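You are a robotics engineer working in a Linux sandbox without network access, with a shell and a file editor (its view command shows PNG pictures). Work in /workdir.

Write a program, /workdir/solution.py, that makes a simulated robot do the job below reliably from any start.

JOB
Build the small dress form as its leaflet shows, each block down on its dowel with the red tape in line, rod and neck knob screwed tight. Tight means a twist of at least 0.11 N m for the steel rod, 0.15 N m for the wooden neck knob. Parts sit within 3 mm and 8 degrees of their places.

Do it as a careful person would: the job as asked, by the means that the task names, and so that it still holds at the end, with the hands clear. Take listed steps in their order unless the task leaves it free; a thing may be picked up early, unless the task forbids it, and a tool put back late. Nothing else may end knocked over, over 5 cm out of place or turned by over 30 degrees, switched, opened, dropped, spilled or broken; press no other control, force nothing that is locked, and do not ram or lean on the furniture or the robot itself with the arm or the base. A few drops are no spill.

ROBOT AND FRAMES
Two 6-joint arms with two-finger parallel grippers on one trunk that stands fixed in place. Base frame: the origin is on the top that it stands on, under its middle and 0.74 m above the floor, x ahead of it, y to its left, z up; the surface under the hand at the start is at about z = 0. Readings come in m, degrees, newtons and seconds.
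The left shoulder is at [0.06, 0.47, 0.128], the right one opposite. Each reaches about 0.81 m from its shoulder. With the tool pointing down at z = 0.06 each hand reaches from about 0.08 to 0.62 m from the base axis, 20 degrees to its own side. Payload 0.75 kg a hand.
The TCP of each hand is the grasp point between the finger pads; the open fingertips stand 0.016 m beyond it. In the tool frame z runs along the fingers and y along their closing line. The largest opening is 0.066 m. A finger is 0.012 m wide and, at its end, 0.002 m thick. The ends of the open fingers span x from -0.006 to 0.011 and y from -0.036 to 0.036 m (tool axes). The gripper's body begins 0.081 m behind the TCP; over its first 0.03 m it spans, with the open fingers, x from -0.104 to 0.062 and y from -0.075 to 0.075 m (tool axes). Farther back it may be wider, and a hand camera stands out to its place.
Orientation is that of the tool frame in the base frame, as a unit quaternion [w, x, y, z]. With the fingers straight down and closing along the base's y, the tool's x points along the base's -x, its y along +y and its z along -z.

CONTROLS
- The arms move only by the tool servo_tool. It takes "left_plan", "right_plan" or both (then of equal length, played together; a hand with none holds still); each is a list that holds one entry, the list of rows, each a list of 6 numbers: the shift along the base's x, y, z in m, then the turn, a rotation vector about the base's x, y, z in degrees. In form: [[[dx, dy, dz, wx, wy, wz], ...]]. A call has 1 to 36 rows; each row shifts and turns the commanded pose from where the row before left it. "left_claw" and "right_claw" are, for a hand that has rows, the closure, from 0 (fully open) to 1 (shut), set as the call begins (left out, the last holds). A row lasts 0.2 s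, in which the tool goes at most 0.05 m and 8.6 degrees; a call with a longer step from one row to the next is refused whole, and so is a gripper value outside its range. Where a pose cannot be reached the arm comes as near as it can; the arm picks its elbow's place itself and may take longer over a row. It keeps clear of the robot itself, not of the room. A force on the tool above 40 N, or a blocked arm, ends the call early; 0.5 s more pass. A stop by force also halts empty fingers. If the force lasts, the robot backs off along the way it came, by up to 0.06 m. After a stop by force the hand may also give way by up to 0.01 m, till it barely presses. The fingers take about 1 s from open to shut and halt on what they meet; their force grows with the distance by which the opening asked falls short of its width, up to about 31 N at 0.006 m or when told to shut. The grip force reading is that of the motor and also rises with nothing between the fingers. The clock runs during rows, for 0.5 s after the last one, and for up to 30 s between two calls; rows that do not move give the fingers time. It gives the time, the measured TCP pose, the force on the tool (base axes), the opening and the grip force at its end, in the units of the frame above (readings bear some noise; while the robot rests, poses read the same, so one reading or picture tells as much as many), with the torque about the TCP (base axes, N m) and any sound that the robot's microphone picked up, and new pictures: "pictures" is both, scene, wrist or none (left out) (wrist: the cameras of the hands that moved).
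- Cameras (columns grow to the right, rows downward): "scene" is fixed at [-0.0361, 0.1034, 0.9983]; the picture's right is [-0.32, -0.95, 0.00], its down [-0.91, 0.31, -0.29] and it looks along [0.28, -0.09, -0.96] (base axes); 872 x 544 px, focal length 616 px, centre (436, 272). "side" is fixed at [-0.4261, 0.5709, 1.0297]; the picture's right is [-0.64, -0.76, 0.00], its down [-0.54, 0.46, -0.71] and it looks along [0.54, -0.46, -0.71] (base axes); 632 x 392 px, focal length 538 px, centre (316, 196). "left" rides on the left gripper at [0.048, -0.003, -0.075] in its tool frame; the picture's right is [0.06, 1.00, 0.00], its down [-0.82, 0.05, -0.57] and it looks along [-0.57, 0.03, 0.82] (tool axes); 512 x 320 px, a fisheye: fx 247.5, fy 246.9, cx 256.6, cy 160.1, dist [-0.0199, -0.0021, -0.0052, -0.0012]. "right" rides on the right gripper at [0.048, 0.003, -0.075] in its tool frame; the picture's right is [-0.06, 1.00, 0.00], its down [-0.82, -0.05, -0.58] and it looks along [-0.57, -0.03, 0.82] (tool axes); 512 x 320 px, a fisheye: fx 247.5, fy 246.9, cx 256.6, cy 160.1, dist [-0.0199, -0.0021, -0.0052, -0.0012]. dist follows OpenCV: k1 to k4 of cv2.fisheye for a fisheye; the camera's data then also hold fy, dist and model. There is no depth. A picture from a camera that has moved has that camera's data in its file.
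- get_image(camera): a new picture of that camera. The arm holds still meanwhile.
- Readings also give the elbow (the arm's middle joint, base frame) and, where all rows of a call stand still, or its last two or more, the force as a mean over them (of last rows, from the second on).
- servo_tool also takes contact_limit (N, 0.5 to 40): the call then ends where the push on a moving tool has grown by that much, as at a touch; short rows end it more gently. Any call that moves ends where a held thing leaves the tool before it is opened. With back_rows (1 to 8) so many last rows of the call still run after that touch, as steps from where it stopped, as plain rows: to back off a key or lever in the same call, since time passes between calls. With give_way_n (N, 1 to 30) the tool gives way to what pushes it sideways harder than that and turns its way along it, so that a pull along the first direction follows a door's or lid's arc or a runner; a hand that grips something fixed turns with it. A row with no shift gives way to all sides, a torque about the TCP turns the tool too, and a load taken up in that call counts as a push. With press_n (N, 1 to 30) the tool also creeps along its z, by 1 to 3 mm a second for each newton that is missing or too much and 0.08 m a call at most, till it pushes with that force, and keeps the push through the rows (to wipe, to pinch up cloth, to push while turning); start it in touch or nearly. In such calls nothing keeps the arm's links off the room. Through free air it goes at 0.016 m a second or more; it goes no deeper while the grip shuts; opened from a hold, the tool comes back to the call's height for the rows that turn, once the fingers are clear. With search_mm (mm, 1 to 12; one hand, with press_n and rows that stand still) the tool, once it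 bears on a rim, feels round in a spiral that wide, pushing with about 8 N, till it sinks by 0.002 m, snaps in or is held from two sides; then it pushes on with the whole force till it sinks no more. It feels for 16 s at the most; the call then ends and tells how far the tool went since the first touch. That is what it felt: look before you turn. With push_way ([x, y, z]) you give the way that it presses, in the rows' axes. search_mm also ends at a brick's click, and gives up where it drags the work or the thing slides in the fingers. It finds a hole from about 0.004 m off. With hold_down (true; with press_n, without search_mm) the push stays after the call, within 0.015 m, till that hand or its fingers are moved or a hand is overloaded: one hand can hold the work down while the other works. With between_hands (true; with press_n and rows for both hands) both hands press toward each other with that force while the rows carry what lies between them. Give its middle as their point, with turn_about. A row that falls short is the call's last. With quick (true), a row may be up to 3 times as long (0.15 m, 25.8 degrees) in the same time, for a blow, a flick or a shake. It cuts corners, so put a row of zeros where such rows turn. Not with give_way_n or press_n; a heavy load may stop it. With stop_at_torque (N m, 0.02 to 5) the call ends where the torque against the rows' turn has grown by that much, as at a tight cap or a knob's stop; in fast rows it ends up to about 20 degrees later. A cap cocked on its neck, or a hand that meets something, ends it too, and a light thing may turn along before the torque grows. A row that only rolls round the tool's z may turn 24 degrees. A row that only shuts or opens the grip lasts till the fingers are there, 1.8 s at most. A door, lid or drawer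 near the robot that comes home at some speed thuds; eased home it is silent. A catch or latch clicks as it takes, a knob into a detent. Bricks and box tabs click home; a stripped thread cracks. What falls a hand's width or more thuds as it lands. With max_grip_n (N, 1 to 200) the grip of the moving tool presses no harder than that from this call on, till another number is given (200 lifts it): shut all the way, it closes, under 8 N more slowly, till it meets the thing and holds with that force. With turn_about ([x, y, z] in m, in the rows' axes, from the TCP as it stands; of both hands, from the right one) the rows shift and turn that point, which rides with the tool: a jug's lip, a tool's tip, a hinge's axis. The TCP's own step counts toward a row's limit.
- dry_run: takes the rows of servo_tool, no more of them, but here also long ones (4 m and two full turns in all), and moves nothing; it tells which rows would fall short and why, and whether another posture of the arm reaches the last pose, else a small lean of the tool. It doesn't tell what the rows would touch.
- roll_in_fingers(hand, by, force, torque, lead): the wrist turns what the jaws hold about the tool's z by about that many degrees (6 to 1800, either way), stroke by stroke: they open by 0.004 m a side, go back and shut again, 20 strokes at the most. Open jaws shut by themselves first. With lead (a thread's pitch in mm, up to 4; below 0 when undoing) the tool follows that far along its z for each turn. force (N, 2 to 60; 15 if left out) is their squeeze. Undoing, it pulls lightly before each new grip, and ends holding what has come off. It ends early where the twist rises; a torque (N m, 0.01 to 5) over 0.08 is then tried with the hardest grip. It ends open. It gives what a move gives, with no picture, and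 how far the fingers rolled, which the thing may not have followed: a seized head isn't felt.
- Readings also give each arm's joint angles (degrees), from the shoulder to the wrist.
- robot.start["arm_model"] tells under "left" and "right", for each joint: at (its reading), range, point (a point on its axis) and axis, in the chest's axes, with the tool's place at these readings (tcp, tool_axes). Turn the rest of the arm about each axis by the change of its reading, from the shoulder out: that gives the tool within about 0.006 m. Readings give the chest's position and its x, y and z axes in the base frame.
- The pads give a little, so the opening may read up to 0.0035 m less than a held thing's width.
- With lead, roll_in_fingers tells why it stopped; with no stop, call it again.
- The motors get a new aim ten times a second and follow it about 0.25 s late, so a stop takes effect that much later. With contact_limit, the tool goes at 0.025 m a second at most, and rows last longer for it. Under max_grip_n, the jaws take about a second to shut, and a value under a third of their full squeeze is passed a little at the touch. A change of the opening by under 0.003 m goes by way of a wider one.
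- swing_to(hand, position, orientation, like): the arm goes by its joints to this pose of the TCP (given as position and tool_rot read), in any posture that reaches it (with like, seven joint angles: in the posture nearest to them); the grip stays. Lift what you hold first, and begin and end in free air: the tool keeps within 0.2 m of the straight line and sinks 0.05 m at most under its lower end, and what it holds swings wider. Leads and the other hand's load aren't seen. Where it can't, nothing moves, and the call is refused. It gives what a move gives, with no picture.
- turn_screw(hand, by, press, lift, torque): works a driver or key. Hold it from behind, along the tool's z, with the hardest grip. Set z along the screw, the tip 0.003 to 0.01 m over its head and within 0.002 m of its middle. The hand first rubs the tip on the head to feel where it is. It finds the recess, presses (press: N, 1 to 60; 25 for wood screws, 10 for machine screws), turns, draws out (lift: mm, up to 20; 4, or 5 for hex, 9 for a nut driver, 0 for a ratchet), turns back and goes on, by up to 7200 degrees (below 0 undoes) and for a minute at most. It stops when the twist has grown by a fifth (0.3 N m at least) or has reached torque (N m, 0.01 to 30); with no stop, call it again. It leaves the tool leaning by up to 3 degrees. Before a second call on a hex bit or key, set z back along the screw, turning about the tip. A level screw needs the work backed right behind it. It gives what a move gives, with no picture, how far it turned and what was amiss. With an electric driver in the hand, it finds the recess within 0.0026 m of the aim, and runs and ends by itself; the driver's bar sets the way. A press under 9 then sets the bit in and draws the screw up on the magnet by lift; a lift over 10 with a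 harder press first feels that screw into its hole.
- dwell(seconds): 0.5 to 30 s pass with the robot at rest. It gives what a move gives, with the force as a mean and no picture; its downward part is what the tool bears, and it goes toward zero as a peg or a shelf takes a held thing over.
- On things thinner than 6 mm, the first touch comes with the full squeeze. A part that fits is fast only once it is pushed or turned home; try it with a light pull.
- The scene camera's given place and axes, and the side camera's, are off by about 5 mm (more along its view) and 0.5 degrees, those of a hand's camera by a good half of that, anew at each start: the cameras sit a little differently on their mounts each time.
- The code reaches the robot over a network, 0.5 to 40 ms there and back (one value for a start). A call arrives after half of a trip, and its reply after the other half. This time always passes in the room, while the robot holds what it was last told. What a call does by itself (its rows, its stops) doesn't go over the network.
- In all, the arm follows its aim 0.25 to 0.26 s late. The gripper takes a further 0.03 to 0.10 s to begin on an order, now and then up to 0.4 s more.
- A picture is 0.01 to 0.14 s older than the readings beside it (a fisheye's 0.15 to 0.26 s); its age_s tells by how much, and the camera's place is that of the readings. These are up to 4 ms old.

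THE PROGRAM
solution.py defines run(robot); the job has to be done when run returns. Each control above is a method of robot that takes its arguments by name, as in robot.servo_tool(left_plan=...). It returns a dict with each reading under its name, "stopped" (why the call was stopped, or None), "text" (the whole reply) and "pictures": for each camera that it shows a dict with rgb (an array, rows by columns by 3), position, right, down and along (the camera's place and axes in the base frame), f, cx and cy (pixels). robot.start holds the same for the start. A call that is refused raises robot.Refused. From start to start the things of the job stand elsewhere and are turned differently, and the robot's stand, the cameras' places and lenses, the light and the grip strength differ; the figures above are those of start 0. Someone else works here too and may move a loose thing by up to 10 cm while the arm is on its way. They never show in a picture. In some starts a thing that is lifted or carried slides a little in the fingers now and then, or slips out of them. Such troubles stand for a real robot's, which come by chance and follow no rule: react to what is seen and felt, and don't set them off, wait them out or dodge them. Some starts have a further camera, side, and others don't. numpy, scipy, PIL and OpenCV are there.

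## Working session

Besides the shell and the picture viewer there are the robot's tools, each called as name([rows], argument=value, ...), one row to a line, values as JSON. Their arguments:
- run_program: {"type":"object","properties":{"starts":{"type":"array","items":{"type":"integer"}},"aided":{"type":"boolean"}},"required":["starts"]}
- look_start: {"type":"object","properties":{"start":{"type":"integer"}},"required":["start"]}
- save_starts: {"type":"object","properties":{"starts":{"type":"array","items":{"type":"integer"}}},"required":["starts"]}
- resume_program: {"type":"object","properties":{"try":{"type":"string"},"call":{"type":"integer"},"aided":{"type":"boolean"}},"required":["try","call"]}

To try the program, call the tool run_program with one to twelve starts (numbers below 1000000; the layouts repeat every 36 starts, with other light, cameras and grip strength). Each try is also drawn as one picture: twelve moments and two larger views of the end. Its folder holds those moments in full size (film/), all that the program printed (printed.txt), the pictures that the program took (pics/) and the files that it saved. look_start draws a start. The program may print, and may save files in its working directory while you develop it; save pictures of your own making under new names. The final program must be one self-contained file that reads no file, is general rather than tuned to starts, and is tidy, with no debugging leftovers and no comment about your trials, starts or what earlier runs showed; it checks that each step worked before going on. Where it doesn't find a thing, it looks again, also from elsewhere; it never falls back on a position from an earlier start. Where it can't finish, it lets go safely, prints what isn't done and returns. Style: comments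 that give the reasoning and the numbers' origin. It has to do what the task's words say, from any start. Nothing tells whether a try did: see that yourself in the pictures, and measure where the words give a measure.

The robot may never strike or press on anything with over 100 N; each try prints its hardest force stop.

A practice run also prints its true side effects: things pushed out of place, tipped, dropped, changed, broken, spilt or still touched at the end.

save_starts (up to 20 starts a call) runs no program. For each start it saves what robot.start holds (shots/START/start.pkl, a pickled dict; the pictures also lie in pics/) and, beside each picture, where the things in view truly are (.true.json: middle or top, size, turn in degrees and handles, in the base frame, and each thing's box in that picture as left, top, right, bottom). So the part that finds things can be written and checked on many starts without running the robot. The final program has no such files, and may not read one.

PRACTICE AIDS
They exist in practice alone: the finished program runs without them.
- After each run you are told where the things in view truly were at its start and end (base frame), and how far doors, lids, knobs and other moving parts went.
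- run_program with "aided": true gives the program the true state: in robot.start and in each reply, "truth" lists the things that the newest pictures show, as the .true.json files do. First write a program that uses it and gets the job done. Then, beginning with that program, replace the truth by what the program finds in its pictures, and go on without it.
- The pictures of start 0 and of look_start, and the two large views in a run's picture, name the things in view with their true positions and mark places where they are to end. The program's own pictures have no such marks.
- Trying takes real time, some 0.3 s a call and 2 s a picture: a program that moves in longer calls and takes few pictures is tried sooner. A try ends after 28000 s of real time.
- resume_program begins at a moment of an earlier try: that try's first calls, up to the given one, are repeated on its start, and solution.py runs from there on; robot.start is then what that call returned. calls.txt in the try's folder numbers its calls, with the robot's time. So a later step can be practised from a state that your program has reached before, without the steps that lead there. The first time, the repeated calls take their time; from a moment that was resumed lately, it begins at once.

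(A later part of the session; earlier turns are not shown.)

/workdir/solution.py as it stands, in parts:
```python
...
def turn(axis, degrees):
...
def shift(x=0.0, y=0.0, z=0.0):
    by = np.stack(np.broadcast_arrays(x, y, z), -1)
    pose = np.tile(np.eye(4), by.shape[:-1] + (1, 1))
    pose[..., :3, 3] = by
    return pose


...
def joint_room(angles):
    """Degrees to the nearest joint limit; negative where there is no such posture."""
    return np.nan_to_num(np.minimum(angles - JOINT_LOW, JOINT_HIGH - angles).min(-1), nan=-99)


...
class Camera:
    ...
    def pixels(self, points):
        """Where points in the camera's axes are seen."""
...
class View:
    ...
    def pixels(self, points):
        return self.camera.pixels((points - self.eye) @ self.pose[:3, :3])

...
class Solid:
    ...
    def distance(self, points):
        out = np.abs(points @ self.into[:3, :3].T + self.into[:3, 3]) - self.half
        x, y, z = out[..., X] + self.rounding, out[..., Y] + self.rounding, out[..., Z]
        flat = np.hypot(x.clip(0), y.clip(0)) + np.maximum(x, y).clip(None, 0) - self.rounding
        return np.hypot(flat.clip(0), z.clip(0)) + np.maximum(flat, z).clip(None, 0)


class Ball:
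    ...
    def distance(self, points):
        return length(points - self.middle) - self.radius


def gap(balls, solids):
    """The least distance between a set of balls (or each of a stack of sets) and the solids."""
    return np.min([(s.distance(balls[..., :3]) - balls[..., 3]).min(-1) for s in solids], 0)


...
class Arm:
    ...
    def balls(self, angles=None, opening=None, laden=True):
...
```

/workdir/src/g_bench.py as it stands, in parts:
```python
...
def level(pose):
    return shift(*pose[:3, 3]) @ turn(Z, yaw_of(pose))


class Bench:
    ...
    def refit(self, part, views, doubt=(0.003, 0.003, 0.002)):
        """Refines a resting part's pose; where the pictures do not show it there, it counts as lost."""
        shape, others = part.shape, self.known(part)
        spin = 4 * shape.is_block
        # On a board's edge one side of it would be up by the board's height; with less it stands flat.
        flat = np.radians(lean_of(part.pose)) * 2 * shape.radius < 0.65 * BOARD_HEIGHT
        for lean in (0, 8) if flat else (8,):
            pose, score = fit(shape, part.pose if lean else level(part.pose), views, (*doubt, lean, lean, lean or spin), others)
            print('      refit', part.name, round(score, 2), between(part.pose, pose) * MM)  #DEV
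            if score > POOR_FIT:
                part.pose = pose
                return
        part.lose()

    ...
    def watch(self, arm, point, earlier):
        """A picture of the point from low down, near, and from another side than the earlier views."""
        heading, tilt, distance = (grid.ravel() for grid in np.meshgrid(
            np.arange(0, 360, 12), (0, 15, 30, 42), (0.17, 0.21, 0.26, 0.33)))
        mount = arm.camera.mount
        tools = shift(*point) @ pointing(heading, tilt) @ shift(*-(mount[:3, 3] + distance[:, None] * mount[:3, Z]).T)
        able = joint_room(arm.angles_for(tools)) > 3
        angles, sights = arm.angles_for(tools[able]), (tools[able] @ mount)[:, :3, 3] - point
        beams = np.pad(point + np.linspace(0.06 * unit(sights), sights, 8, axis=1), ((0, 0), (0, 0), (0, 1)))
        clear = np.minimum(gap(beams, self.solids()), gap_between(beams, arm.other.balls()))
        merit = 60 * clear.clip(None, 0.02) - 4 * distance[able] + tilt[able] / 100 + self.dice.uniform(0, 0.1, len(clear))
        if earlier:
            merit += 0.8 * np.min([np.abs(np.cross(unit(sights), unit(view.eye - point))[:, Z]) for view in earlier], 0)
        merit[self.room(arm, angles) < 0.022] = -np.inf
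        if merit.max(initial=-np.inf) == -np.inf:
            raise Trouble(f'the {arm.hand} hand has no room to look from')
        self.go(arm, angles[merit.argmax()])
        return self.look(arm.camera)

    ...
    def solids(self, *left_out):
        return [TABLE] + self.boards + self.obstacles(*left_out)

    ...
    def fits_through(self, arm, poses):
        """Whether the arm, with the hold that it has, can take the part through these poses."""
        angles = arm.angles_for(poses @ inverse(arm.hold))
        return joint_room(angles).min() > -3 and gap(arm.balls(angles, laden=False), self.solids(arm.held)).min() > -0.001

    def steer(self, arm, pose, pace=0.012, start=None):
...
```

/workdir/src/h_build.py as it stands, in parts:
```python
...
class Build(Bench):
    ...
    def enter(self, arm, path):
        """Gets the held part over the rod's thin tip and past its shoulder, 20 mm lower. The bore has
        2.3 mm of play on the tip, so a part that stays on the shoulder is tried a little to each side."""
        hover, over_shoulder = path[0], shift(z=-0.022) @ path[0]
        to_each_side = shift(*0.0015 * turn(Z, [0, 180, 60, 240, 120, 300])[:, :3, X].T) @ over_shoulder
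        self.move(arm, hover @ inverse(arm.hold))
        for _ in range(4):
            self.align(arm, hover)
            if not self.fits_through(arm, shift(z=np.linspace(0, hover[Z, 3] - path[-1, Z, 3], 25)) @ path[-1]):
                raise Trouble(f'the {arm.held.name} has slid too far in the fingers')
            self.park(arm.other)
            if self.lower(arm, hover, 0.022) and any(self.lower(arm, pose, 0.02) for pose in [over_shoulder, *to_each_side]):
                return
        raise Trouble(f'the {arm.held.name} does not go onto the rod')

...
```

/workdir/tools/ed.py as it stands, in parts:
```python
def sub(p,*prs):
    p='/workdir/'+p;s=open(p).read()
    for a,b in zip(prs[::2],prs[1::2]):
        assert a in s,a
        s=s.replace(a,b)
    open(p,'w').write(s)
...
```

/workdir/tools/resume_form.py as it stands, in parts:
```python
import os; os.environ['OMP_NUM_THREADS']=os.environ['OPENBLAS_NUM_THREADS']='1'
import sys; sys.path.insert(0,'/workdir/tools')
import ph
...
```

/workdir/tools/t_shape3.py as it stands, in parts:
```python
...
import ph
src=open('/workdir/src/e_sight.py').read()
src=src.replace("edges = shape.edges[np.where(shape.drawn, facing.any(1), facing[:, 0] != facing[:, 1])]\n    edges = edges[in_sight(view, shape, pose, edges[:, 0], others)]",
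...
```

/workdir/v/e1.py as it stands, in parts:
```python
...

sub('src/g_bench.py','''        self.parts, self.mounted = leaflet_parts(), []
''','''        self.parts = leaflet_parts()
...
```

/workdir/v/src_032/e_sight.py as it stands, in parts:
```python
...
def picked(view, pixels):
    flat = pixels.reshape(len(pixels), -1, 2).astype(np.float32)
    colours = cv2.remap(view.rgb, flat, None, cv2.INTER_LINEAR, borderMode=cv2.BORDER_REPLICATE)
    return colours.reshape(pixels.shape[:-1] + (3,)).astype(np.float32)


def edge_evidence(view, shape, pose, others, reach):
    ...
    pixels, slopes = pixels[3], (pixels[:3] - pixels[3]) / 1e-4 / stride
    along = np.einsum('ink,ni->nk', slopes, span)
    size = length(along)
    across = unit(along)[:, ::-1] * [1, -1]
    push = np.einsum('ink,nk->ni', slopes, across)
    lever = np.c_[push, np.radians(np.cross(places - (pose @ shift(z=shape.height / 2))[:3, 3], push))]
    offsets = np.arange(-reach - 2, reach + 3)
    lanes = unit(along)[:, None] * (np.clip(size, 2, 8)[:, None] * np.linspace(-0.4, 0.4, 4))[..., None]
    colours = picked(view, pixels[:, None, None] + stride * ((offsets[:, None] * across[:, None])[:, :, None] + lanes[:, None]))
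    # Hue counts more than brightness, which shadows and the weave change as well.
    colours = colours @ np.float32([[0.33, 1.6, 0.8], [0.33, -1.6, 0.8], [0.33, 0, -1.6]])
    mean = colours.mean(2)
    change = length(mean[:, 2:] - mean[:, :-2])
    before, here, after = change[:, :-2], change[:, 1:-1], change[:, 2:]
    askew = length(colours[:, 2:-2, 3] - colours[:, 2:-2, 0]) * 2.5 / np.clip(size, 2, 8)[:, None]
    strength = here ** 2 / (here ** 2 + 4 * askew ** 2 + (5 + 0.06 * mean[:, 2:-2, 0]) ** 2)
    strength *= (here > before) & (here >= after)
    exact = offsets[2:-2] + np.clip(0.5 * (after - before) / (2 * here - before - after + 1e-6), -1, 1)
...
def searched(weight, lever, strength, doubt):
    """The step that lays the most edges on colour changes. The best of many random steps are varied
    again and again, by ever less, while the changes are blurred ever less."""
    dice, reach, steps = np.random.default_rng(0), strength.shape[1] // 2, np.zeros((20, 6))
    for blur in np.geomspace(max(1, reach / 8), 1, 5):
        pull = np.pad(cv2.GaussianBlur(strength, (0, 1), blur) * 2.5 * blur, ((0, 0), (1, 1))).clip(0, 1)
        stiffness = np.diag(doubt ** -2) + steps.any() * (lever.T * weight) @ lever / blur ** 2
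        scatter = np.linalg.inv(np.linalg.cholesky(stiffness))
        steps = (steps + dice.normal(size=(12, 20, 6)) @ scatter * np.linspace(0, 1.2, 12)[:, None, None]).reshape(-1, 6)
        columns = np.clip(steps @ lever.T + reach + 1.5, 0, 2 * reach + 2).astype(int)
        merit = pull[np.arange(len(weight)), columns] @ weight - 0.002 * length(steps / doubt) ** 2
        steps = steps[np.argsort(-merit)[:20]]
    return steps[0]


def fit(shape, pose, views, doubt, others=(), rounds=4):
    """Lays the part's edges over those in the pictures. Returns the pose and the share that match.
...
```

```bash
cd /workdir && cat src/e_spot.py
```

```text
# ------------------------------------------------------------------- finding the loose parts

CELL = 0.003
TABLE_GRID = np.stack(np.meshgrid(np.arange(-0.15, 0.6, CELL), np.arange(-0.6, 0.6, CELL), 0.0,
                                  indexing='ij'), -1)[:, :, 0]
BOARD_SIZES, BOARD_HEIGHT = ((0.24, 0.24), (0.2, 0.16)), 0.012
SINK = 0.002  # table and boards are modelled this much lower, so that the fingertips may come close
TABLE = Solid(shift(z=-0.5 - SINK), (4, 4, 1))
LEAFLET_LEAN = 30
# The share of edges that match is mostly 0.5 to 0.85 for the right part, under 0.45 for a wrong
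# one, and under 0.25 where there is none.
SURE_FIT, FAIR_FIT, POOR_FIT = 0.5, 0.4, 0.33
UPTURNED = 0.08  # the lead it takes to believe that a part is upside down, which is rare
# Tints (see below) against the table top's, and how far they scatter.
MATERIALS = {'linen': (0.13, -0.21, -0.5), 'walnut': (0.32, -0.25, -1.1),
             'black': (0.04, 0.01, -1.0), 'brass': (0.33, -1.0, -0.9)}
SCATTER = np.array([0.15, 0.25, 0.7])
BURNT_OUT = 5.53  # a table this bright (244 of 255) means that the picture's colours are washed out


def tints(rgb):
    """Logarithms of red over green, blue over green and brightness: exposure and cast only add to them."""
    return np.log(rgb + np.float32(8)) @ np.float32([[1, 0, 1 / 3], [-1, -1, 1 / 3], [0, 1, 1 / 3]])


def table_tint(view):
    """The tint of the pale grey table in this view, or None if it shows too little of it."""
    points = TABLE_GRID[70:160:3, 70:330:3].reshape(-1, 3)
    seen = tints(picked(view, view.pixels(points)))[view.shows(points)]
    seen = seen[(length(seen[:, :2]) < 0.25) & (seen[:, 2] > 4.4)]
    return np.median(seen, 0) if len(seen) > 30 else None


def worth(view, points):
    """How well the view shows these points from above, 0 to 1."""
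    toward = view.eye - points
    return view.shows(points) * np.clip(view.camera.focal[0] * toward[..., Z] / length(toward) ** 2 / 700, 0, 1)


def top_view(views, z):
    """The tints in the plane at that height, as the median of the views. What lies in it is sharp."""
    points = TABLE_GRID + (0, 0, z)
    weights, seen = [], []
    for view in views:
        table = table_tint(view)
        if table is not None:
            weights.append(np.float32(worth(view, points) * (0.3 if table[2] > BURNT_OUT else 1)))
            seen.append(tints(picked(view, view.pixels(points))) - table)
    if not seen:
        raise Trouble('no picture shows the table')
    share = weights = np.array(weights)
    seen = np.array(seen)
    for _ in range(4):
        median = np.einsum('vij,vijc->ijc', share, seen) / (share.sum(0)[..., None] + 1e-6)
        share = weights / (0.1 + length(seen - median))
    return median


def blurred(plane, width):
    return cv2.GaussianBlur(np.float32(plane), (0, 0), width / CELL)


def peaks(plane, spacing, count):
    """The cells of the highest peaks."""
    size = 2 * int(spacing / CELL) + 1
    cells = np.argwhere((plane >= cv2.dilate(plane, np.ones((size, size)))) & (plane > 0))
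    return [tuple(cell) for cell in sorted(cells, key=lambda cell: -plane[tuple(cell)])[:count]]


def find_boards(plane, area):
    """The poses at which the boards' rectangles cover the most tan and the least of anything else."""
    tan, boards = np.float32(area * np.clip((plane[..., 0] - plane[..., 1]) / 0.5, 0, 1) - 0.5), []
    reach = np.stack(np.meshgrid(*[np.arange(-55, 56) * CELL] * 2, 0.0, indexing='ij'), -1)[:, :, 0]
    for size in BOARD_SIZES:
        options = []
        for yaw in range(-20, 21, 2):
            cover = cv2.filter2D(tan, -1, np.float32(Solid(turn(Z, yaw), size + (1,)).distance(reach) < 0))
            options.append((cover.max(), yaw, *TABLE_GRID.reshape(-1, 3)[cover.argmax(), :2]))
        _, yaw, x, y = max(options)
        boards.append(Solid(shift(x, y, -SINK) @ turn(Z, yaw), size + (2 * BOARD_HEIGHT,)))
        tan[boards[-1].distance(TABLE_GRID) < 0.05] = -0.5
    return boards


def find_leaflet(features):
    """The x of the leaflet's lower edge: its print gives the most features that share a leaning plane."""
    x, _, z = features[(features[:, X] > 0.25) & (np.abs(features[:, Z] - 0.14) < 0.12)].T
    feet = x - np.tan(np.radians(LEAFLET_LEAN)) * z
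    if len(feet) < 20:
        raise Trouble('the leaflet is not in the pictures')
    near = np.abs(feet - feet[:, None]) < 0.01
    return np.median(feet[near[near.sum(1).argmax()]])


def find_clothes(plane, boards):
    """The heaps of clothes: wide patches of strong colour off the boards."""
    coloured = (length(plane[..., :2]) > 0.45) & (beside(TABLE_GRID, boards) > 0.01)
    return [Solid(shift(*TABLE_GRID[cell]), (0.18, 0.18, 0.12), 0.09)
            for cell in peaks(blurred(coloured, 0.04) - 0.55, 0.08, 4)]


def beside(points, solids):
    return np.min([solid.distance(points) for solid in solids], 0)


def resembles(seen, material):
    return np.exp(-0.5 * length((seen - MATERIALS[material]) / SCATTER) ** 2)


def leads(views, area, boards):
    """Places that may be parts: dark spots of a bore's size and, for each material, blobs of its
    colour that stand out from their ground."""
    levels = np.arange(BOARD_HEIGHT, 0.061, 0.008)
    planes = [top_view(views, z) for z in levels]
    dark = np.array([blurred(plane[..., 2], 0.007) - blurred(plane[..., 2], 0.0025) for plane in planes])
    bores = [TABLE_GRID[cell] + (0, 0, levels[dark[:, cell[0], cell[1]].argmax()])
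             for cell in peaks((dark.max(0) - 0.1) * area, 0.02, 12)]
    inside, odd = beside(TABLE_GRID, boards), []
    for ground in (inside < 0, inside > 0):
        usual = np.median(planes[0][ground & area if (ground & area).any() else area], 0)
        plain = ground & (length(planes[0] - usual) < 0.25)
        usual = ((blurred(planes[0] * plain[..., None], 0.04) + 0.01 * usual)
                 / (blurred(plain, 0.04)[..., None] + 0.01))
        odd.append(length((planes[0] - usual) * (2, 2, 1)))
    odd = np.where(np.abs(inside) < 0.005, np.min(odd, 0), np.where(inside < 0, *odd)).clip(0, 0.6) * area
    blobs = {}
    for material in MATERIALS:
        like = blurred(odd * resembles(planes[0], material), 0.03 if material == 'black' else 0.008)
        blobs[material] = [TABLE_GRID[cell] + (0, 0, BOARD_HEIGHT * (inside[cell] < 0))
                           for cell in peaks(like - 0.05, 0.02, 14)]
    return bores, blobs


def likeness(shape, pose, views, others):
    """How much the part's sides have their material's colour in the pictures, 0 to 1."""
    sound, washed_out = [], []
    for view in views:
        spots, table = shape.spots, table_tint(view)
        spots = spots[(unit(carry(inverse(pose), view.eye[None]) - spots[:, 0]) * spots[:, 1]).sum(1) > 0.3, 0]
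        spots = spots[in_sight(view, shape, pose, spots, others)]
        if len(spots) and table is not None:
            seen = tints(picked(view, view.pixels(carry(pose, spots)))) - table
            (washed_out if table[2] > BURNT_OUT else sound).append(seen)
    if not sound + washed_out:
        return 0.5
    lenience = 3 if shape.material == 'brass' else 1  # it mirrors the ground that it is on
    return min(1, lenience * resembles(np.median(np.vstack(sound or washed_out), 0), shape.material))


def tape_vote(shape, pose, view, others):
    """Above 0 if the picture shows a red stripe down the block's front, below 0 if it squarely shows
    plain linen, whose redness varies by less than 0.05."""
    lines = np.array([shape.meridian(np.linspace(0, 0.85 * shape.height, 6), x) for x in np.arange(-7, 8) / 1000])
    middles, normals = lines[7, :, 0], lines[7, :, 2]
    facing = (unit(carry(inverse(pose), view.eye[None]) - middles) * normals).sum(1)
    red = tints(picked(view, view.pixels(carry(pose, lines[:, :, 0]))))[..., 0]
    votes = np.clip(red.max(0) - np.median(red, 0) - 0.05, -0.03 * (facing > 0.45), 0.1)
    return votes @ ((facing > 0.15) & in_sight(view, shape, pose, middles, others))


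def likeliest(shape, poses, groups, others, lead=0):
    """Of poses that look much alike, the one that best fits the groups of views and shows its tape.
    The first has that lead in each group.

    Returns its number and, as fitted to the last group, the pose and its score."""
    fits = [[fit(shape, pose, views, [0.002] * 3 + [4] * 3, others, 3) for views in groups] for pose in poses]
    merits = [sum(score - UPTURNED * (lean_of(pose) > 135) + 0.3 * sum(tape_vote(shape, pose, v, others) for v in views)
                  for (pose, score), views in zip(found, groups)) for found in fits]
    merits[0] += lead * len(groups)
    return np.argmax(merits), *fits[np.argmax(merits)][-1]


def best_views(views, point, count):
    around = point + 0.02 * np.r_[np.eye(3), -np.eye(3)]
    ranked = sorted(((worth(view, around).mean(), view) for view in views), key=lambda pair: -pair[0])
    return [view for value, view in ranked[:count] if value > 0]


def contest(guesses, views, others, spread, ground=None):
    """Fits the guessed (part, pose) pairs in rounds, each with fewer of them and more views.

    Returns (score, part, pose) for those that last to the end. The wrong colour costs up to 0.15,
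    and so does each 5 mm by which the part would float over the ground or be sunk in it."""
    def judged(part, pose):
        pose, score = fit(part.shape, pose, views[:count], doubt, others, rounds)
        if ground:
            score -= 30 * max(0, abs(beside(carry(pose, part.shape.edges[:, 0]), ground).min()) - 0.005)
        return score - UPTURNED * (lean_of(pose) > 135), part, pose

    for count, doubt, rounds, kept in ((4, [spread] * 3 + [12, 12, 18], 1, 0.3),
                                       (6, [0.003] * 3 + [10] * 3, 2, 0.4), (9, [0.002] * 3 + [6] * 3, 3, 1)):
        results = sorted((judged(*guess) for guess in guesses), key=lambda result: -result[0])
        guesses = [result[1:] for result in results[:max(3, int(kept * len(results)))]]
    return [(score - 0.15 * (1 - likeness(part.shape, pose, views, others)), part, pose)
            for score, part, pose in results]


def resting_poses(shape, place):
    """The ways in which the part can rest with its wide end at this place: standing, lying, upturned."""
    yaws = turn(Z, np.arange(0, 360, 10 if shape.is_long else 45))
    level = yaws if shape.is_block else yaws[:1]
    lying, tipped = (shift(z=shape.depth) @ yaws @ turn(X, lean) @ shift(z=-min(shape.height / 2, shape.depth))
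                     for lean in (90, 120))
    poses = [level] if shape.material == 'black' else [level, lying]
    if shape.rings[-1, 1] > BORE:
        poses.append(shift(z=shape.height) @ level @ turn(X, 180))
    elif shape.material == 'walnut':  # the knob also rests on its rim and its head
        poses.append(shift(z=-0.005) @ tipped)
    elif shape.is_long:  # slanting views smear the upright socket's blob by up to 10 mm
        poses.append(yaws[::6] @ shift(0.007))
    if shape.is_block:
        poses.append(lying @ turn(Z, 180))
    return shift(*place) @ np.concatenate(poses)


def find_parts(parts, views, area, boards):
    """Gives a pose to those of the parts that have none and are in the pictures."""
    def known():
        return [part for part in parts if part.pose is not None]

    def taken(point, margin):
        return any(beside(point, part.solids()) < margin for part in known())

    def accept(least):
        for score, part, pose in sorted(results, key=lambda result: -result[0]):
            middle = (pose @ shift(z=part.shape.height / 2))[:3, 3]
            if score > least and part.pose is None and not taken(middle, 0.004):
                if part.shape.is_block:  # its outline is much the same from the front and the back
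                    pose = likeliest(part.shape, pose @ turn(Z, [0, 180]), [best_views(views, middle, 12)], known())[1]
                part.pose = pose

    bores, blobs = leads(views, area, boards)
    results = []
    for bore in bores:
        guesses = [(part, shift(*bore) @ turn(Z, yaw) @ shift(z=-part.shape.height))
                   for part in parts[2:-1] if part.pose is None and -0.012 < bore[Z] - part.shape.height < 0.024
                   for yaw in range(0, 360, 60 if part.shape.is_block else 360)]
        if not taken(bore, 0.004):
            results += contest(guesses, best_views(views, bore, 9), known(), 0.003, boards + [TABLE])
    accept(SURE_FIT)
    for material, places in blobs.items():
        for place in places:
            guesses = [(part, pose) for part in parts if part.pose is None and part.shape.material == material
                       for pose in resting_poses(part.shape, place)]
            if not taken(place + (0, 0, 0.01), 0.004):
                results += contest(guesses, best_views(views, place, 9), known(), 0.005, boards + [TABLE])
                accept(SURE_FIT)
    accept(POOR_FIT)
```

```bash
cd /workdir && cat > /tmp/e.py <<'E'
import sys; sys.path.insert(0,'/workdir/tools')
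from ed import *
sub('src/e_sight.py','''    colours = picked(view, pixels[:, None, None] + stride * ((offsets[:, None] * across[:, None])[:, :, None] + lanes[:, None]))
''','''    patches = (offsets[:, None] * across[:, None])[:, :, None] + lanes[:, None]
    colours = picked(view, pixels[:, None, None] + stride * patches)
''','''        steps = (steps + dice.normal(size=(12, 20, 6)) @ scatter * np.linspace(0, 1.2, 12)[:, None, None]).reshape(-1, 6)
''','''        changes = dice.normal(size=(12, 20, 6)) @ scatter * np.linspace(0, 1.2, 12)[:, None, None]
        steps = (steps + changes).reshape(-1, 6)
''')
sub('src/g_bench.py','''            pose, score = fit(shape, part.pose if lean else level(part.pose), views, (*doubt, lean, lean, lean or spin), others)
''','''            guess = part.pose if lean else level(part.pose)
            pose, score = fit(shape, guess, views, (*doubt, lean, lean, lean or spin), others)
''','''        merit = 60 * clear.clip(None, 0.02) - 4 * distance[able] + tilt[able] / 100 + self.dice.uniform(0, 0.1, len(clear))
''','''        merit = 60 * clear.clip(None, 0.02) - 4 * distance[able] + tilt[able] / 100
        merit += self.dice.uniform(0, 0.1, len(merit))
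''','''        return joint_room(angles).min() > -3 and gap(arm.balls(angles, laden=False), self.solids(arm.held)).min() > -0.001
''','''        return (joint_room(angles).min() > -3
                and gap(arm.balls(angles, laden=False), self.solids(arm.held)).min() > -0.001)
''')
sub('src/h_build.py','''        to_each_side = shift(*0.0015 * turn(Z, [0, 180, 60, 240, 120, 300])[:, :3, X].T) @ over_shoulder
''','''        tries = [over_shoulder, *shift(*0.0015 * turn(Z, [0, 180, 60, 240, 120, 300])[:, :3, X].T) @ over_shoulder]
''','for pose in [over_shoulder, *to_each_side]):','for pose in tries):')
E
python3 /tmp/e.py; python3 tools/build.py && python3 tools/names.py solution.py; python3 tools/t_plan.py 2; grep -n "DEV\|print(" solution.py; cp solution.py v/solution_033.py; cp -r src v/src_033
```

```text
2232 lines; longest 120
undefined set()
unused {'_', 'run'}
self attrs set()
2  RL R LR ~LLR LR L L L RL 36s 4754
2066:                print(f'The {part.name} is tightened with {twists[-1]:.2f} N m.')
2207:                print(f'{part.name}, attempt {attempt}: {trouble}')
2227:        print('The dress form is built.')
2229:        print(f"Not done: {', '.join(part.name for part in to_do)} ({reason}).")
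```

run_program(starts=[1008,1009,1010,1012,1015,1016,1017,1018,1019,1021,1022,1029])

```text
start 1008: the program ran to its end; ended at 1525 s after 897 calls; force stops 0; side effects: none; picture: runs/033_start1008/film.png
truly, at the start (base frame, m): dress form foot middle [0.28, -0.038, 0.017], turned 119.0 degrees; turned wooden riser middle [0.219, -0.362, 0.016], turned 57.0 degrees; hip block middle [0.376, 0.145, 0.035], turned -84.0 degrees; high hip block middle [0.13, 0.154, 0.02], turned 83.0 degrees; waist block middle [0.23, 0.251, 0.034], turned 48.0 degrees; bust block middle [0.347, 0.303, 0.039], turned -58.0 degrees; shoulder block middle [0.289, 0.143, 0.031], turned -87.0 degrees; neck piece middle [0.157, -0.251, 0.009], turned 31.0 degrees; steel rod middle [0.361, -0.317, 0.149], turned 87.0 degrees; wooden neck knob middle [0.283, -0.364, 0.015], turned -55.0 degrees; dress form leaflet middle [0.525, -0.045, 0.133], turned -90.0 degrees; block board middle [0.29, 0.205, 0.006], turned -90.0 degrees; stem board middle [0.294, -0.264, 0.012], turned -93.0 degrees; green t-shirt middle [0.533, 0.304, 0.029], its own corners (two of the hem, then the upper outer ends) [[0.553, 0.352, 0.002], [0.547, 0.286, 0.001], [0.553, 0.218, 0.001], [0.495, 0.369, 0.001]], the middle of its top edge [0.518, 0.249, 0.022], 20% lying open; folded brown shorts middle [0.482, 0.281, 0.627], turned -91.0 degrees; folded teal shorts middle [0.485, 0.278, 0.643], turned -89.0 degrees
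truly, at the end (base frame, m): dress form foot middle [0.243, -0.094, 0.017], turned 128.0 degrees; turned wooden riser middle [0.243, -0.095, 0.063], turned -116.0 degrees; hip block middle [0.244, -0.095, 0.102], turned -115.0 degrees; high hip block middle [0.244, -0.095, 0.137], turned -115.0 degrees; waist block middle [0.242, -0.094, 0.17], turned -116.0 degrees; bust block middle [0.24, -0.093, 0.21], turned -117.0 degrees; shoulder block middle [0.242, -0.093, 0.248], turned -116.0 degrees; neck piece middle [0.243, -0.094, 0.276], turned 135.0 degrees; steel rod middle [0.243, -0.094, 0.159], turned 0.0 degrees; wooden neck knob middle [0.243, -0.094, 0.299], turned 70.0 degrees; red tape gun middle [0.49, 0.611, 0.649], turned -90.0 degrees; folded brown shorts middle [0.482, 0.281, 0.627], turned -91.0 degrees; folded teal shorts middle [0.485, 0.278, 0.643], turned -89.0 degrees; purple shorts middle [0.365, 0.584, 0.022], its own corners (two of the hem, then the upper outer ends) [[0.342, 0.528, 0.002], [0.347, 0.637, 0.001], [0.37, 0.631, 0.015], [0.392, 0.623, 0.001]], the middle of its top edge [0.349, 0.67, 0.024], 29% lying open; orange t-shirt middle [0.543, -0.394, 0.029], its own corners (two of the hem, then the upper outer ends) [[0.523, -0.442, 0.002], [0.529, -0.376, 0.001], [0.523, -0.308, 0.001], [0.581, -0.459, 0.001]], the middle of its top edge [0.558, -0.339, 0.022], 20% lying open; green t-shirt middle [0.533, 0.304, 0.029], its own corners (two of the hem, then the upper outer ends) [[0.553, 0.352, 0.002], [0.547, 0.286, 0.001], [0.553, 0.218, 0.001], [0.495, 0.369, 0.001]], the middle of its top edge [0.518, 0.249, 0.022], 20% lying open
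The rod is tightened with 0.25 N m.
waist block, attempt 1: the left arm stopped: stopped in row 18 (left hand): the held thing left the tool; the commanded pose is now the measured one
neck piece, attempt 1: the neck piece is not quite where it was expected
neck piece, attempt 2: the neck piece is not where it was expected
The neck knob is tightened with 0.26 N m.
The dress form is built.

start 1009: the program ran to its end; ended at 1462 s after 890 calls; force stops 0; side effects: none; picture: runs/033_start1009/film.png
truly, at the start (base frame, m): dress form foot middle [0.263, 0.015, 0.017], turned 130.0 degrees; turned wooden riser middle [0.354, -0.325, 0.016], turned 138.0 degrees; hip block middle [0.376, 0.195, 0.035], turned -84.0 degrees; high hip block middle [0.25, 0.368, 0.032], turned 174.0 degrees; waist block middle [0.199, 0.249, 0.034], turned 89.0 degrees; bust block middle [0.372, 0.396, 0.034], turned 92.0 degrees; shoulder block middle [0.289, 0.193, 0.031], turned -87.0 degrees; neck piece middle [0.383, -0.19, 0.021], turned -73.0 degrees; steel rod middle [0.36, -0.265, 0.149], turned 90.0 degrees; wooden neck knob middle [0.274, -0.294, 0.027], turned 95.0 degrees; block board middle [0.29, 0.255, 0.006], turned -90.0 degrees; green t-shirt middle [0.533, 0.354, 0.029], its own corners (two of the hem, then the upper outer ends) [[0.553, 0.402, 0.002], [0.547, 0.336, 0.001], [0.553, 0.268, 0.001], [0.495, 0.419, 0.001]], the middle of its top edge [0.518, 0.299, 0.022], 20% lying open; dress form leaflet middle [0.528, 0.007, 0.133], turned -90.0 degrees; stem board middle [0.29, -0.215, 0.012], turned -90.0 degrees; thread stand base middle [0.425, 0.005, 0.638], turned -90.0 degrees; purple shorts middle [0.365, 0.634, 0.022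], its own corners (two of the hem, then the upper outer ends) [[0.342, 0.578, 0.002], [0.347, 0.687, 0.001], [0.37, 0.681, 0.015], [0.392, 0.673, 0.001]], the middle of its top edge [0.349, 0.72, 0.024], 29% lying open
truly, at the end (base frame, m): dress form foot middle [0.188, -0.072, 0.017], turned 122.0 degrees; turned wooden riser middle [0.188, -0.071, 0.063], turned -173.0 degrees; hip block middle [0.19, -0.073, 0.102], turned -123.0 degrees; high hip block middle [0.189, -0.073, 0.137], turned -123.0 degrees; waist block middle [0.188, -0.071, 0.17], turned -122.0 degrees; bust block middle [0.186, -0.07, 0.21], turned -124.0 degrees; shoulder block middle [0.187, -0.071, 0.248], turned -124.0 degrees; neck piece middle [0.189, -0.072, 0.276], turned 117.0 degrees; steel rod middle [0.188, -0.072, 0.159], turned -175.0 degrees; wooden neck knob middle [0.188, -0.072, 0.299], turned -170.0 degrees; green t-shirt middle [0.533, 0.354, 0.029], its own corners (two of the hem, then the upper outer ends) [[0.553, 0.402, 0.002], [0.547, 0.336, 0.001], [0.553, 0.268, 0.001], [0.495, 0.419, 0.001]], the middle of its top edge [0.518, 0.299, 0.022], 20% lying open; orange t-shirt middle [0.543, -0.344, 0.029], its own corners (two of the hem, then the upper outer ends) [[0.523, -0.392, 0.002], [0.529, -0.326, 0.001], [0.523, -0.258, 0.001], [0.581, -0.409, 0.001]], the middle of its top edge [0.558, -0.289, 0.022], 20% lying open; purple shorts middle [0.365, 0.634, 0.022], its own corners (two of the hem, then the upper outer ends) [[0.342, 0.578, 0.002], [0.347, 0.687, 0.001], [0.37, 0.681, 0.015], [0.392, 0.673, 0.001]], the middle of its top edge [0.349, 0.72, 0.024], 29% lying open; block board middle [0.29, 0.255, 0.006], turned -90.0 degrees
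The rod is tightened with 0.22 N m.
waist block, attempt 1: the left arm stopped: stopped in row 20 (left hand): the held thing left the tool; the commanded pose is now the measured one
The neck knob is tightened with 0.23 N m.
The dress form is built.

start 1010: the program ran to its end; ended at 1643 s after 966 calls; force stops 0; side effects: none; picture: runs/033_start1010/film.png
truly, at the start (base frame, m): dress form foot middle [0.139, 0.084, 0.017], turned -93.0 degrees; turned wooden riser middle [0.31, 0.096, 0.016], turned -30.0 degrees; hip block middle [0.326, 0.245, 0.035], turned -84.0 degrees; high hip block middle [0.185, 0.363, 0.032], turned -140.0 degrees; waist block middle [0.071, 0.291, 0.022], turned 57.0 degrees; bust block middle [0.332, 0.4, 0.039], turned 109.0 degrees; shoulder block middle [0.192, 0.251, 0.031], turned -169.0 degrees; neck piece middle [0.163, -0.137, 0.021], turned 106.0 degrees; steel rod middle [0.31, -0.215, 0.149], turned 90.0 degrees; wooden neck knob middle [0.125, -0.051, 0.015], turned 156.0 degrees; orange t-shirt middle [0.493, -0.294, 0.029], its own corners (two of the hem, then the upper outer ends) [[0.473, -0.342, 0.002], [0.479, -0.276, 0.001], [0.473, -0.208, 0.001], [0.531, -0.359, 0.001]], the middle of its top edge [0.508, -0.239, 0.022], 20% lying open; block board middle [0.24, 0.305, 0.006], turned -90.0 degrees; folded brown shorts middle [0.432, 0.381, 0.627], turned -91.0 degrees; folded teal shorts middle [0.435, 0.378, 0.643], turned -89.0 degrees; green t-shirt middle [0.483, 0.404, 0.029], its own corners (two of the hem, then the upper outer ends) [[0.503, 0.452, 0.002], [0.497, 0.386, 0.001], [0.503, 0.318, 0.001], [0.445, 0.469, 0.001]], the middle of its top edge [0.468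, 0.349, 0.022], 20% lying open; stem board middle [0.24, -0.165, 0.012], turned -90.0 degrees
truly, at the end (base frame, m): dress form foot middle [0.139, 0.082, 0.017], turned -96.0 degrees; turned wooden riser middle [0.139, 0.083, 0.063], turned 12.0 degrees; hip block middle [0.138, 0.081, 0.102], turned 130.0 degrees; high hip block middle [0.138, 0.081, 0.137], turned 129.0 degrees; waist block middle [0.139, 0.082, 0.17], turned 128.0 degrees; bust block middle [0.142, 0.084, 0.21], turned 128.0 degrees; shoulder block middle [0.14, 0.082, 0.248], turned 129.0 degrees; neck piece middle [0.139, 0.082, 0.276], turned 130.0 degrees; steel rod middle [0.139, 0.082, 0.159], turned -88.0 degrees; wooden neck knob middle [0.139, 0.082, 0.299], turned 89.0 degrees; folded brown shorts middle [0.432, 0.381, 0.627], turned -91.0 degrees; folded teal shorts middle [0.435, 0.378, 0.643], turned -89.0 degrees; folded blue t-shirt middle [0.455, -0.266, 0.63], turned -91.0 degrees; green t-shirt middle [0.483, 0.404, 0.029], its own corners (two of the hem, then the upper outer ends) [[0.503, 0.452, 0.002], [0.497, 0.386, 0.001], [0.503, 0.318, 0.001], [0.445, 0.469, 0.001]], the middle of its top edge [0.468, 0.349, 0.022], 20% lying open; folded yellow t-shirt middle [0.445, -0.27, 0.651], turned -89.0 degrees; orange t-shirt middle [0.493, -0.294, 0.029], its own corners (two of the hem, then the upper outer ends) [[0.473, -0.342, 0.002], [0.479, -0.276, 0.001], [0.473, -0.208, 0.001], [0.531, -0.359, 0.001]], the middle of its top edge [0.508, -0.239, 0.022], 20% lying open
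The rod is tightened with 0.24 N m.
hip block, attempt 1: the fingers are 51 mm apart instead of 56 mm
The neck knob is tightened with 0.22 N m.
The dress form is built.

start 1012: the program ran to its end; ended at 1705 s after 932 calls; force stops 0; side effects: none; picture: runs/033_start1012/film.png
truly, at the start (base frame, m): dress form foot middle [0.242, 0.085, 0.017], turned 92.0 degrees; turned wooden riser middle [0.309, -0.265, 0.021], turned 173.0 degrees; hip block middle [0.376, 0.245, 0.035], turned -84.0 degrees; high hip block middle [0.213, 0.368, 0.032], turned 108.0 degrees; waist block middle [0.122, 0.24, 0.022], turned 167.0 degrees; bust block middle [0.339, 0.406, 0.039], turned 178.0 degrees; shoulder block middle [0.268, 0.205, 0.031], turned -173.0 degrees; neck piece middle [0.176, -0.08, 0.014], turned 27.0 degrees; steel rod middle [0.36, -0.215, 0.149], turned 90.0 degrees; wooden neck knob middle [0.176, -0.276, 0.015], turned -117.0 degrees; stem board middle [0.29, -0.165, 0.012], turned -90.0 degrees; dress form leaflet middle [0.525, 0.055, 0.133], turned -90.0 degrees; block board middle [0.29, 0.305, 0.006], turned -90.0 degrees; thread stand base middle [0.425, 0.055, 0.638], turned -90.0 degrees; green t-shirt middle [0.533, 0.404, 0.029], its own corners (two of the hem, then the upper outer ends) [[0.553, 0.452, 0.002], [0.547, 0.386, 0.001], [0.553, 0.318, 0.001], [0.495, 0.469, 0.001]], the middle of its top edge [0.518, 0.349, 0.022], 20% lying open; orange t-shirt middle [0.543, -0.294, 0.029], its own corners (two of the hem, then the upper outer ends) [[0.523, -0.342, 0.002], [0.529, -0.276, 0.001], [0.523, -0.208, 0.001], [0.581, -0.359, 0.001]], the middle of its top edge [0.558, -0.239, 0.022], 20% lying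 open
truly, at the end (base frame, m): dress form foot middle [0.241, 0.084, 0.017], turned 91.0 degrees; turned wooden riser middle [0.241, 0.084, 0.063], turned -10.0 degrees; hip block middle [0.241, 0.082, 0.102], turned 162.0 degrees; high hip block middle [0.241, 0.083, 0.137], turned 161.0 degrees; waist block middle [0.241, 0.084, 0.171], turned 161.0 degrees; bust block middle [0.242, 0.087, 0.211], turned 161.0 degrees; shoulder block middle [0.182, 0.359, 0.033], turned 7.0 degrees; neck piece middle [0.175, -0.079, 0.014], turned 28.0 degrees; steel rod middle [0.241, 0.084, 0.159], turned -75.0 degrees; wooden neck knob middle [0.176, -0.276, 0.015], turned -117.0 degrees; folded blue t-shirt middle [0.505, -0.266, 0.63], turned -91.0 degrees; green t-shirt middle [0.533, 0.404, 0.029], its own corners (two of the hem, then the upper outer ends) [[0.553, 0.452, 0.002], [0.547, 0.386, 0.001], [0.553, 0.318, 0.001], [0.495, 0.469, 0.001]], the middle of its top edge [0.518, 0.349, 0.022], 20% lying open; folded yellow t-shirt middle [0.495, -0.27, 0.651], turned -89.0 degrees; orange t-shirt middle [0.543, -0.294, 0.029], its own corners (two of the hem, then the upper outer ends) [[0.523, -0.342, 0.002], [0.529, -0.276, 0.001], [0.523, -0.208, 0.001], [0.581, -0.359, 0.001]], the middle of its top edge [0.558, -0.239, 0.022], 20% lying open; purple shorts middle [0.365, 0.684, 0.022], its own corners (two of the hem, then the upper outer ends) [[0.342, 0.628, 0.002], [0.347, 0.737, 0.001], [0.37, 0.731, 0.015], [0.392, 0.723, 0.001]], the middle of its top edge [0.349, 0.77, 0.024], 29% lying open; block board middle [0.29, 0.305, 0.006], turned -90.0 degrees
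The rod is tightened with 0.24 N m.
riser, attempt 1: the riser is not where it was expected
hip block, attempt 1: the left arm stopped: stopped in row 24 (left hand): the held thing left the tool; the commanded pose is now the measured one
hip block, attempt 2: the fingers are 36 mm apart instead of 56 mm
shoulder block, attempt 1: the left arm stopped: stopped in row 32 (left hand): the held thing left the tool; the commanded pose is now the measured one
Not done: shoulder block, neck piece, neck knob (the shoulder block is nowhere to be seen).

start 1015: the program ran to its end; ended at 1431 s after 855 calls; force stops 0; side effects: none; picture: runs/033_start1015/film.png
truly, at the start (base frame, m): dress form foot middle [0.277, -0.067, 0.017], turned -68.0 degrees; turned wooden riser middle [0.125, -0.299, 0.016], turned -40.0 degrees; hip block middle [0.326, 0.145, 0.035], turned -84.0 degrees; high hip block middle [0.229, 0.323, 0.032], turned 111.0 degrees; waist block middle [0.131, 0.161, 0.034], turned -58.0 degrees; bust block middle [0.323, 0.267, 0.039], turned -94.0 degrees; shoulder block middle [0.239, 0.143, 0.031], turned -87.0 degrees; neck piece middle [0.333, -0.37, 0.009], turned -12.0 degrees; steel rod middle [0.315, -0.305, 0.149], turned 92.0 degrees; wooden neck knob middle [0.18, -0.369, 0.015], turned 173.0 degrees; dress form leaflet middle [0.475, -0.045, 0.133], turned -90.0 degrees; stem board middle [0.244, -0.257, 0.012], turned -88.0 degrees; block board middle [0.24, 0.205, 0.006], turned -90.0 degrees; orange t-shirt middle [0.494, -0.393, 0.029], its own corners (two of the hem, then the upper outer ends) [[0.474, -0.441, 0.002], [0.479, -0.376, 0.001], [0.473, -0.308, 0.001], [0.531, -0.459, 0.001]], the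 middle of its top edge [0.508, -0.339, 0.022], 20% lying open; green t-shirt middle [0.483, 0.304, 0.029], its own corners (two of the hem, then the upper outer ends) [[0.502, 0.352, 0.002], [0.497, 0.286, 0.001], [0.503, 0.218, 0.001], [0.445, 0.369, 0.001]], the middle of its top edge [0.468, 0.249, 0.022], 20% lying open
truly, at the end (base frame, m): dress form foot middle [0.244, -0.102, 0.017], turned -72.0 degrees; turned wooden riser middle [0.244, -0.102, 0.063], turned -85.0 degrees; hip block middle [0.245, -0.103, 0.102], turned -112.0 degrees; high hip block middle [0.245, -0.103, 0.137], turned -111.0 degrees; waist block middle [0.243, -0.102, 0.17], turned -111.0 degrees; bust block middle [0.24, -0.101, 0.21], turned -112.0 degrees; shoulder block middle [0.243, -0.102, 0.248], turned -112.0 degrees; neck piece middle [0.244, -0.102, 0.276], turned -65.0 degrees; steel rod middle [0.244, -0.102, 0.159], turned 7.0 degrees; wooden neck knob middle [0.244, -0.102, 0.299], turned 110.0 degrees; orange t-shirt middle [0.494, -0.393, 0.029], its own corners (two of the hem, then the upper outer ends) [[0.474, -0.441, 0.002], [0.479, -0.376, 0.001], [0.473, -0.308, 0.001], [0.531, -0.459, 0.001]], the middle of its top edge [0.508, -0.339, 0.022], 20% lying open; green t-shirt middle [0.483, 0.304, 0.029], its own corners (two of the hem, then the upper outer ends) [[0.502, 0.352, 0.002], [0.497, 0.286, 0.001], [0.503, 0.218, 0.001], [0.445, 0.369, 0.001]], the middle of its top edge [0.468, 0.249, 0.022], 20% lying open; purple shorts middle [0.314, 0.584, 0.022], its own corners (two of the hem, then the upper outer ends) [[0.291, 0.528, 0.002], [0.297, 0.637, 0.001], [0.32, 0.631, 0.015], [0.342, 0.624, 0.001]], the middle of its top edge [0.299, 0.67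, 0.024], 29% lying open
rod, attempt 1: the form is not where it was
The rod is tightened with 0.22 N m.
The neck knob is tightened with 0.26 N m.
The dress form is built.

start 1016: the program ran to its end; ended at 1479 s after 885 calls; force stops 0; side effects: none; picture: runs/033_start1016/film.png
truly, at the start (base frame, m): dress form foot middle [0.192, -0.075, 0.017], turned -122.0 degrees; turned wooden riser middle [0.337, -0.227, 0.028], turned 88.0 degrees; hip block middle [0.314, 0.142, 0.035], turned -87.0 degrees; high hip block middle [0.175, 0.347, 0.028], turned 149.0 degrees; waist block middle [0.135, 0.236, 0.034], turned -16.0 degrees; bust block middle [0.346, 0.344, 0.034], turned -89.0 degrees; shoulder block middle [0.164, 0.079, 0.028], turned -168.0 degrees; neck piece middle [0.213, -0.33, 0.021], turned 107.0 degrees; steel rod middle [0.31, -0.315, 0.149], turned 90.0 degrees; wooden neck knob middle [0.074, -0.242, 0.015], turned -2.0 degrees; dress form leaflet middle [0.483, -0.041, 0.133], turned -91.0 degrees; block board middle [0.231, 0.206, 0.006], turned -93.0 degrees; stem board middle [0.24, -0.265, 0.012], turned -90.0 degrees; green t-shirt middle [0.483, 0.304, 0.029], its own corners (two of the hem, then the upper outer ends) [[0.503, 0.352, 0.002], [0.497, 0.286, 0.001], [0.503, 0.218, 0.001], [0.445, 0.369, 0.001]], the middle of its top edge [0.468, 0.249, 0.022], 20% lying open; orange t-shirt middle [0.493, -0.394, 0.029], its own corners (two of the hem, then the upper outer ends) [[0.473, -0.442, 0.002], [0.479, -0.376, 0.001], [0.473, -0.308, 0.001], [0.531, -0.459, 0.001]], the middle of its top edge [0.508, -0.339, 0.022], 20% lying open
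truly, at the end (base frame, m): dress form foot middle [0.191, -0.074, 0.017], turned -127.0 degrees; turned wooden riser middle [0.191, -0.074, 0.063], turned -32.0 degrees; hip block middle [0.192, -0.075, 0.102], turned -124.0 degrees; high hip block middle [0.192, -0.075, 0.137], turned -124.0 degrees; waist block middle [0.19, -0.074, 0.17], turned -124.0 degrees; bust block middle [0.187, -0.072, 0.21], turned -124.0 degrees; shoulder block middle [0.189, -0.072, 0.248], turned -124.0 degrees; neck piece middle [0.19, -0.073, 0.276], turned 58.0 degrees; steel rod middle [0.191, -0.074, 0.159], turned -34.0 degrees; wooden neck knob middle [0.191, -0.074, 0.299], turned 123.0 degrees; orange t-shirt middle [0.493, -0.394, 0.029], its own corners (two of the hem, then the upper outer ends) [[0.473, -0.442, 0.002], [0.479, -0.376, 0.001], [0.473, -0.308, 0.001], [0.531, -0.459, 0.001]], the middle of its top edge [0.508, -0.339, 0.022], 20% lying open; green t-shirt middle [0.483, 0.304, 0.029], its own corners (two of the hem, then the upper outer ends) [[0.503, 0.352, 0.002], [0.497, 0.286, 0.001], [0.503, 0.218, 0.001], [0.445, 0.369, 0.001]], the middle of its top edge [0.468, 0.249, 0.022], 20% lying open; purple shorts middle [0.315, 0.584, 0.022], its own corners (two of the hem, then the upper outer ends) [[0.292, 0.528, 0.002], [0.297, 0.637, 0.001], [0.32, 0.631, 0.015], [0.342, 0.623, 0.001]], the middle of its top edge [0.299, 0.67, 0.024], 29% lying open; stem board middle [0.24, -0.265, 0.012], turned -90.0 degrees
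The rod is tightened with 0.22 N m.
riser, attempt 1: the right arm stopped: stopped in row 18 (right hand): the held thing left the tool; the commanded pose is now the measured one
The neck knob is tightened with 0.24 N m.
The dress form is built.

start 1017: the program ran to its end; ended at 1429 s after 855 calls; force stops 0; side effects: none; picture: runs/033_start1017/film.png
truly, at the start (base frame, m): dress form foot middle [0.172, -0.137, 0.017], turned -90.0 degrees; turned wooden riser middle [0.269, -0.402, 0.028], turned -35.0 degrees; hip block middle [0.324, 0.06, 0.035], turned -84.0 degrees; high hip block middle [0.096, 0.114, 0.028], turned 136.0 degrees; waist block middle [0.326, -0.065, 0.022], turned -92.0 degrees; bust block middle [0.33, 0.197, 0.039], turned -81.0 degrees; shoulder block middle [0.214, 0.145, 0.031], turned -77.0 degrees; neck piece middle [0.055, -0.223, 0.009], turned 175.0 degrees; steel rod middle [0.326, -0.393, 0.149], turned 89.0 degrees; wooden neck knob middle [0.313, -0.144, 0.015], turned 125.0 degrees; block board middle [0.238, 0.119, 0.006], turned -90.0 degrees; dress form leaflet middle [0.475, -0.145, 0.133], turned -90.0 degrees; green t-shirt middle [0.483, 0.204, 0.029], its own corners (two of the hem, then the upper outer ends) [[0.503, 0.252, 0.002], [0.497, 0.186, 0.001], [0.503, 0.118, 0.001], [0.445, 0.269, 0.001]], the middle of its top edge [0.468, 0.149, 0.022], 20% lying open; stem board middle [0.257, -0.341, 0.012], turned -91.0 degrees; thread stand base middle [0.375, -0.145, 0.638], turned -90.0 degrees; folded blue t-shirt middle [0.455, -0.465, 0.63], turned -91.0 degrees
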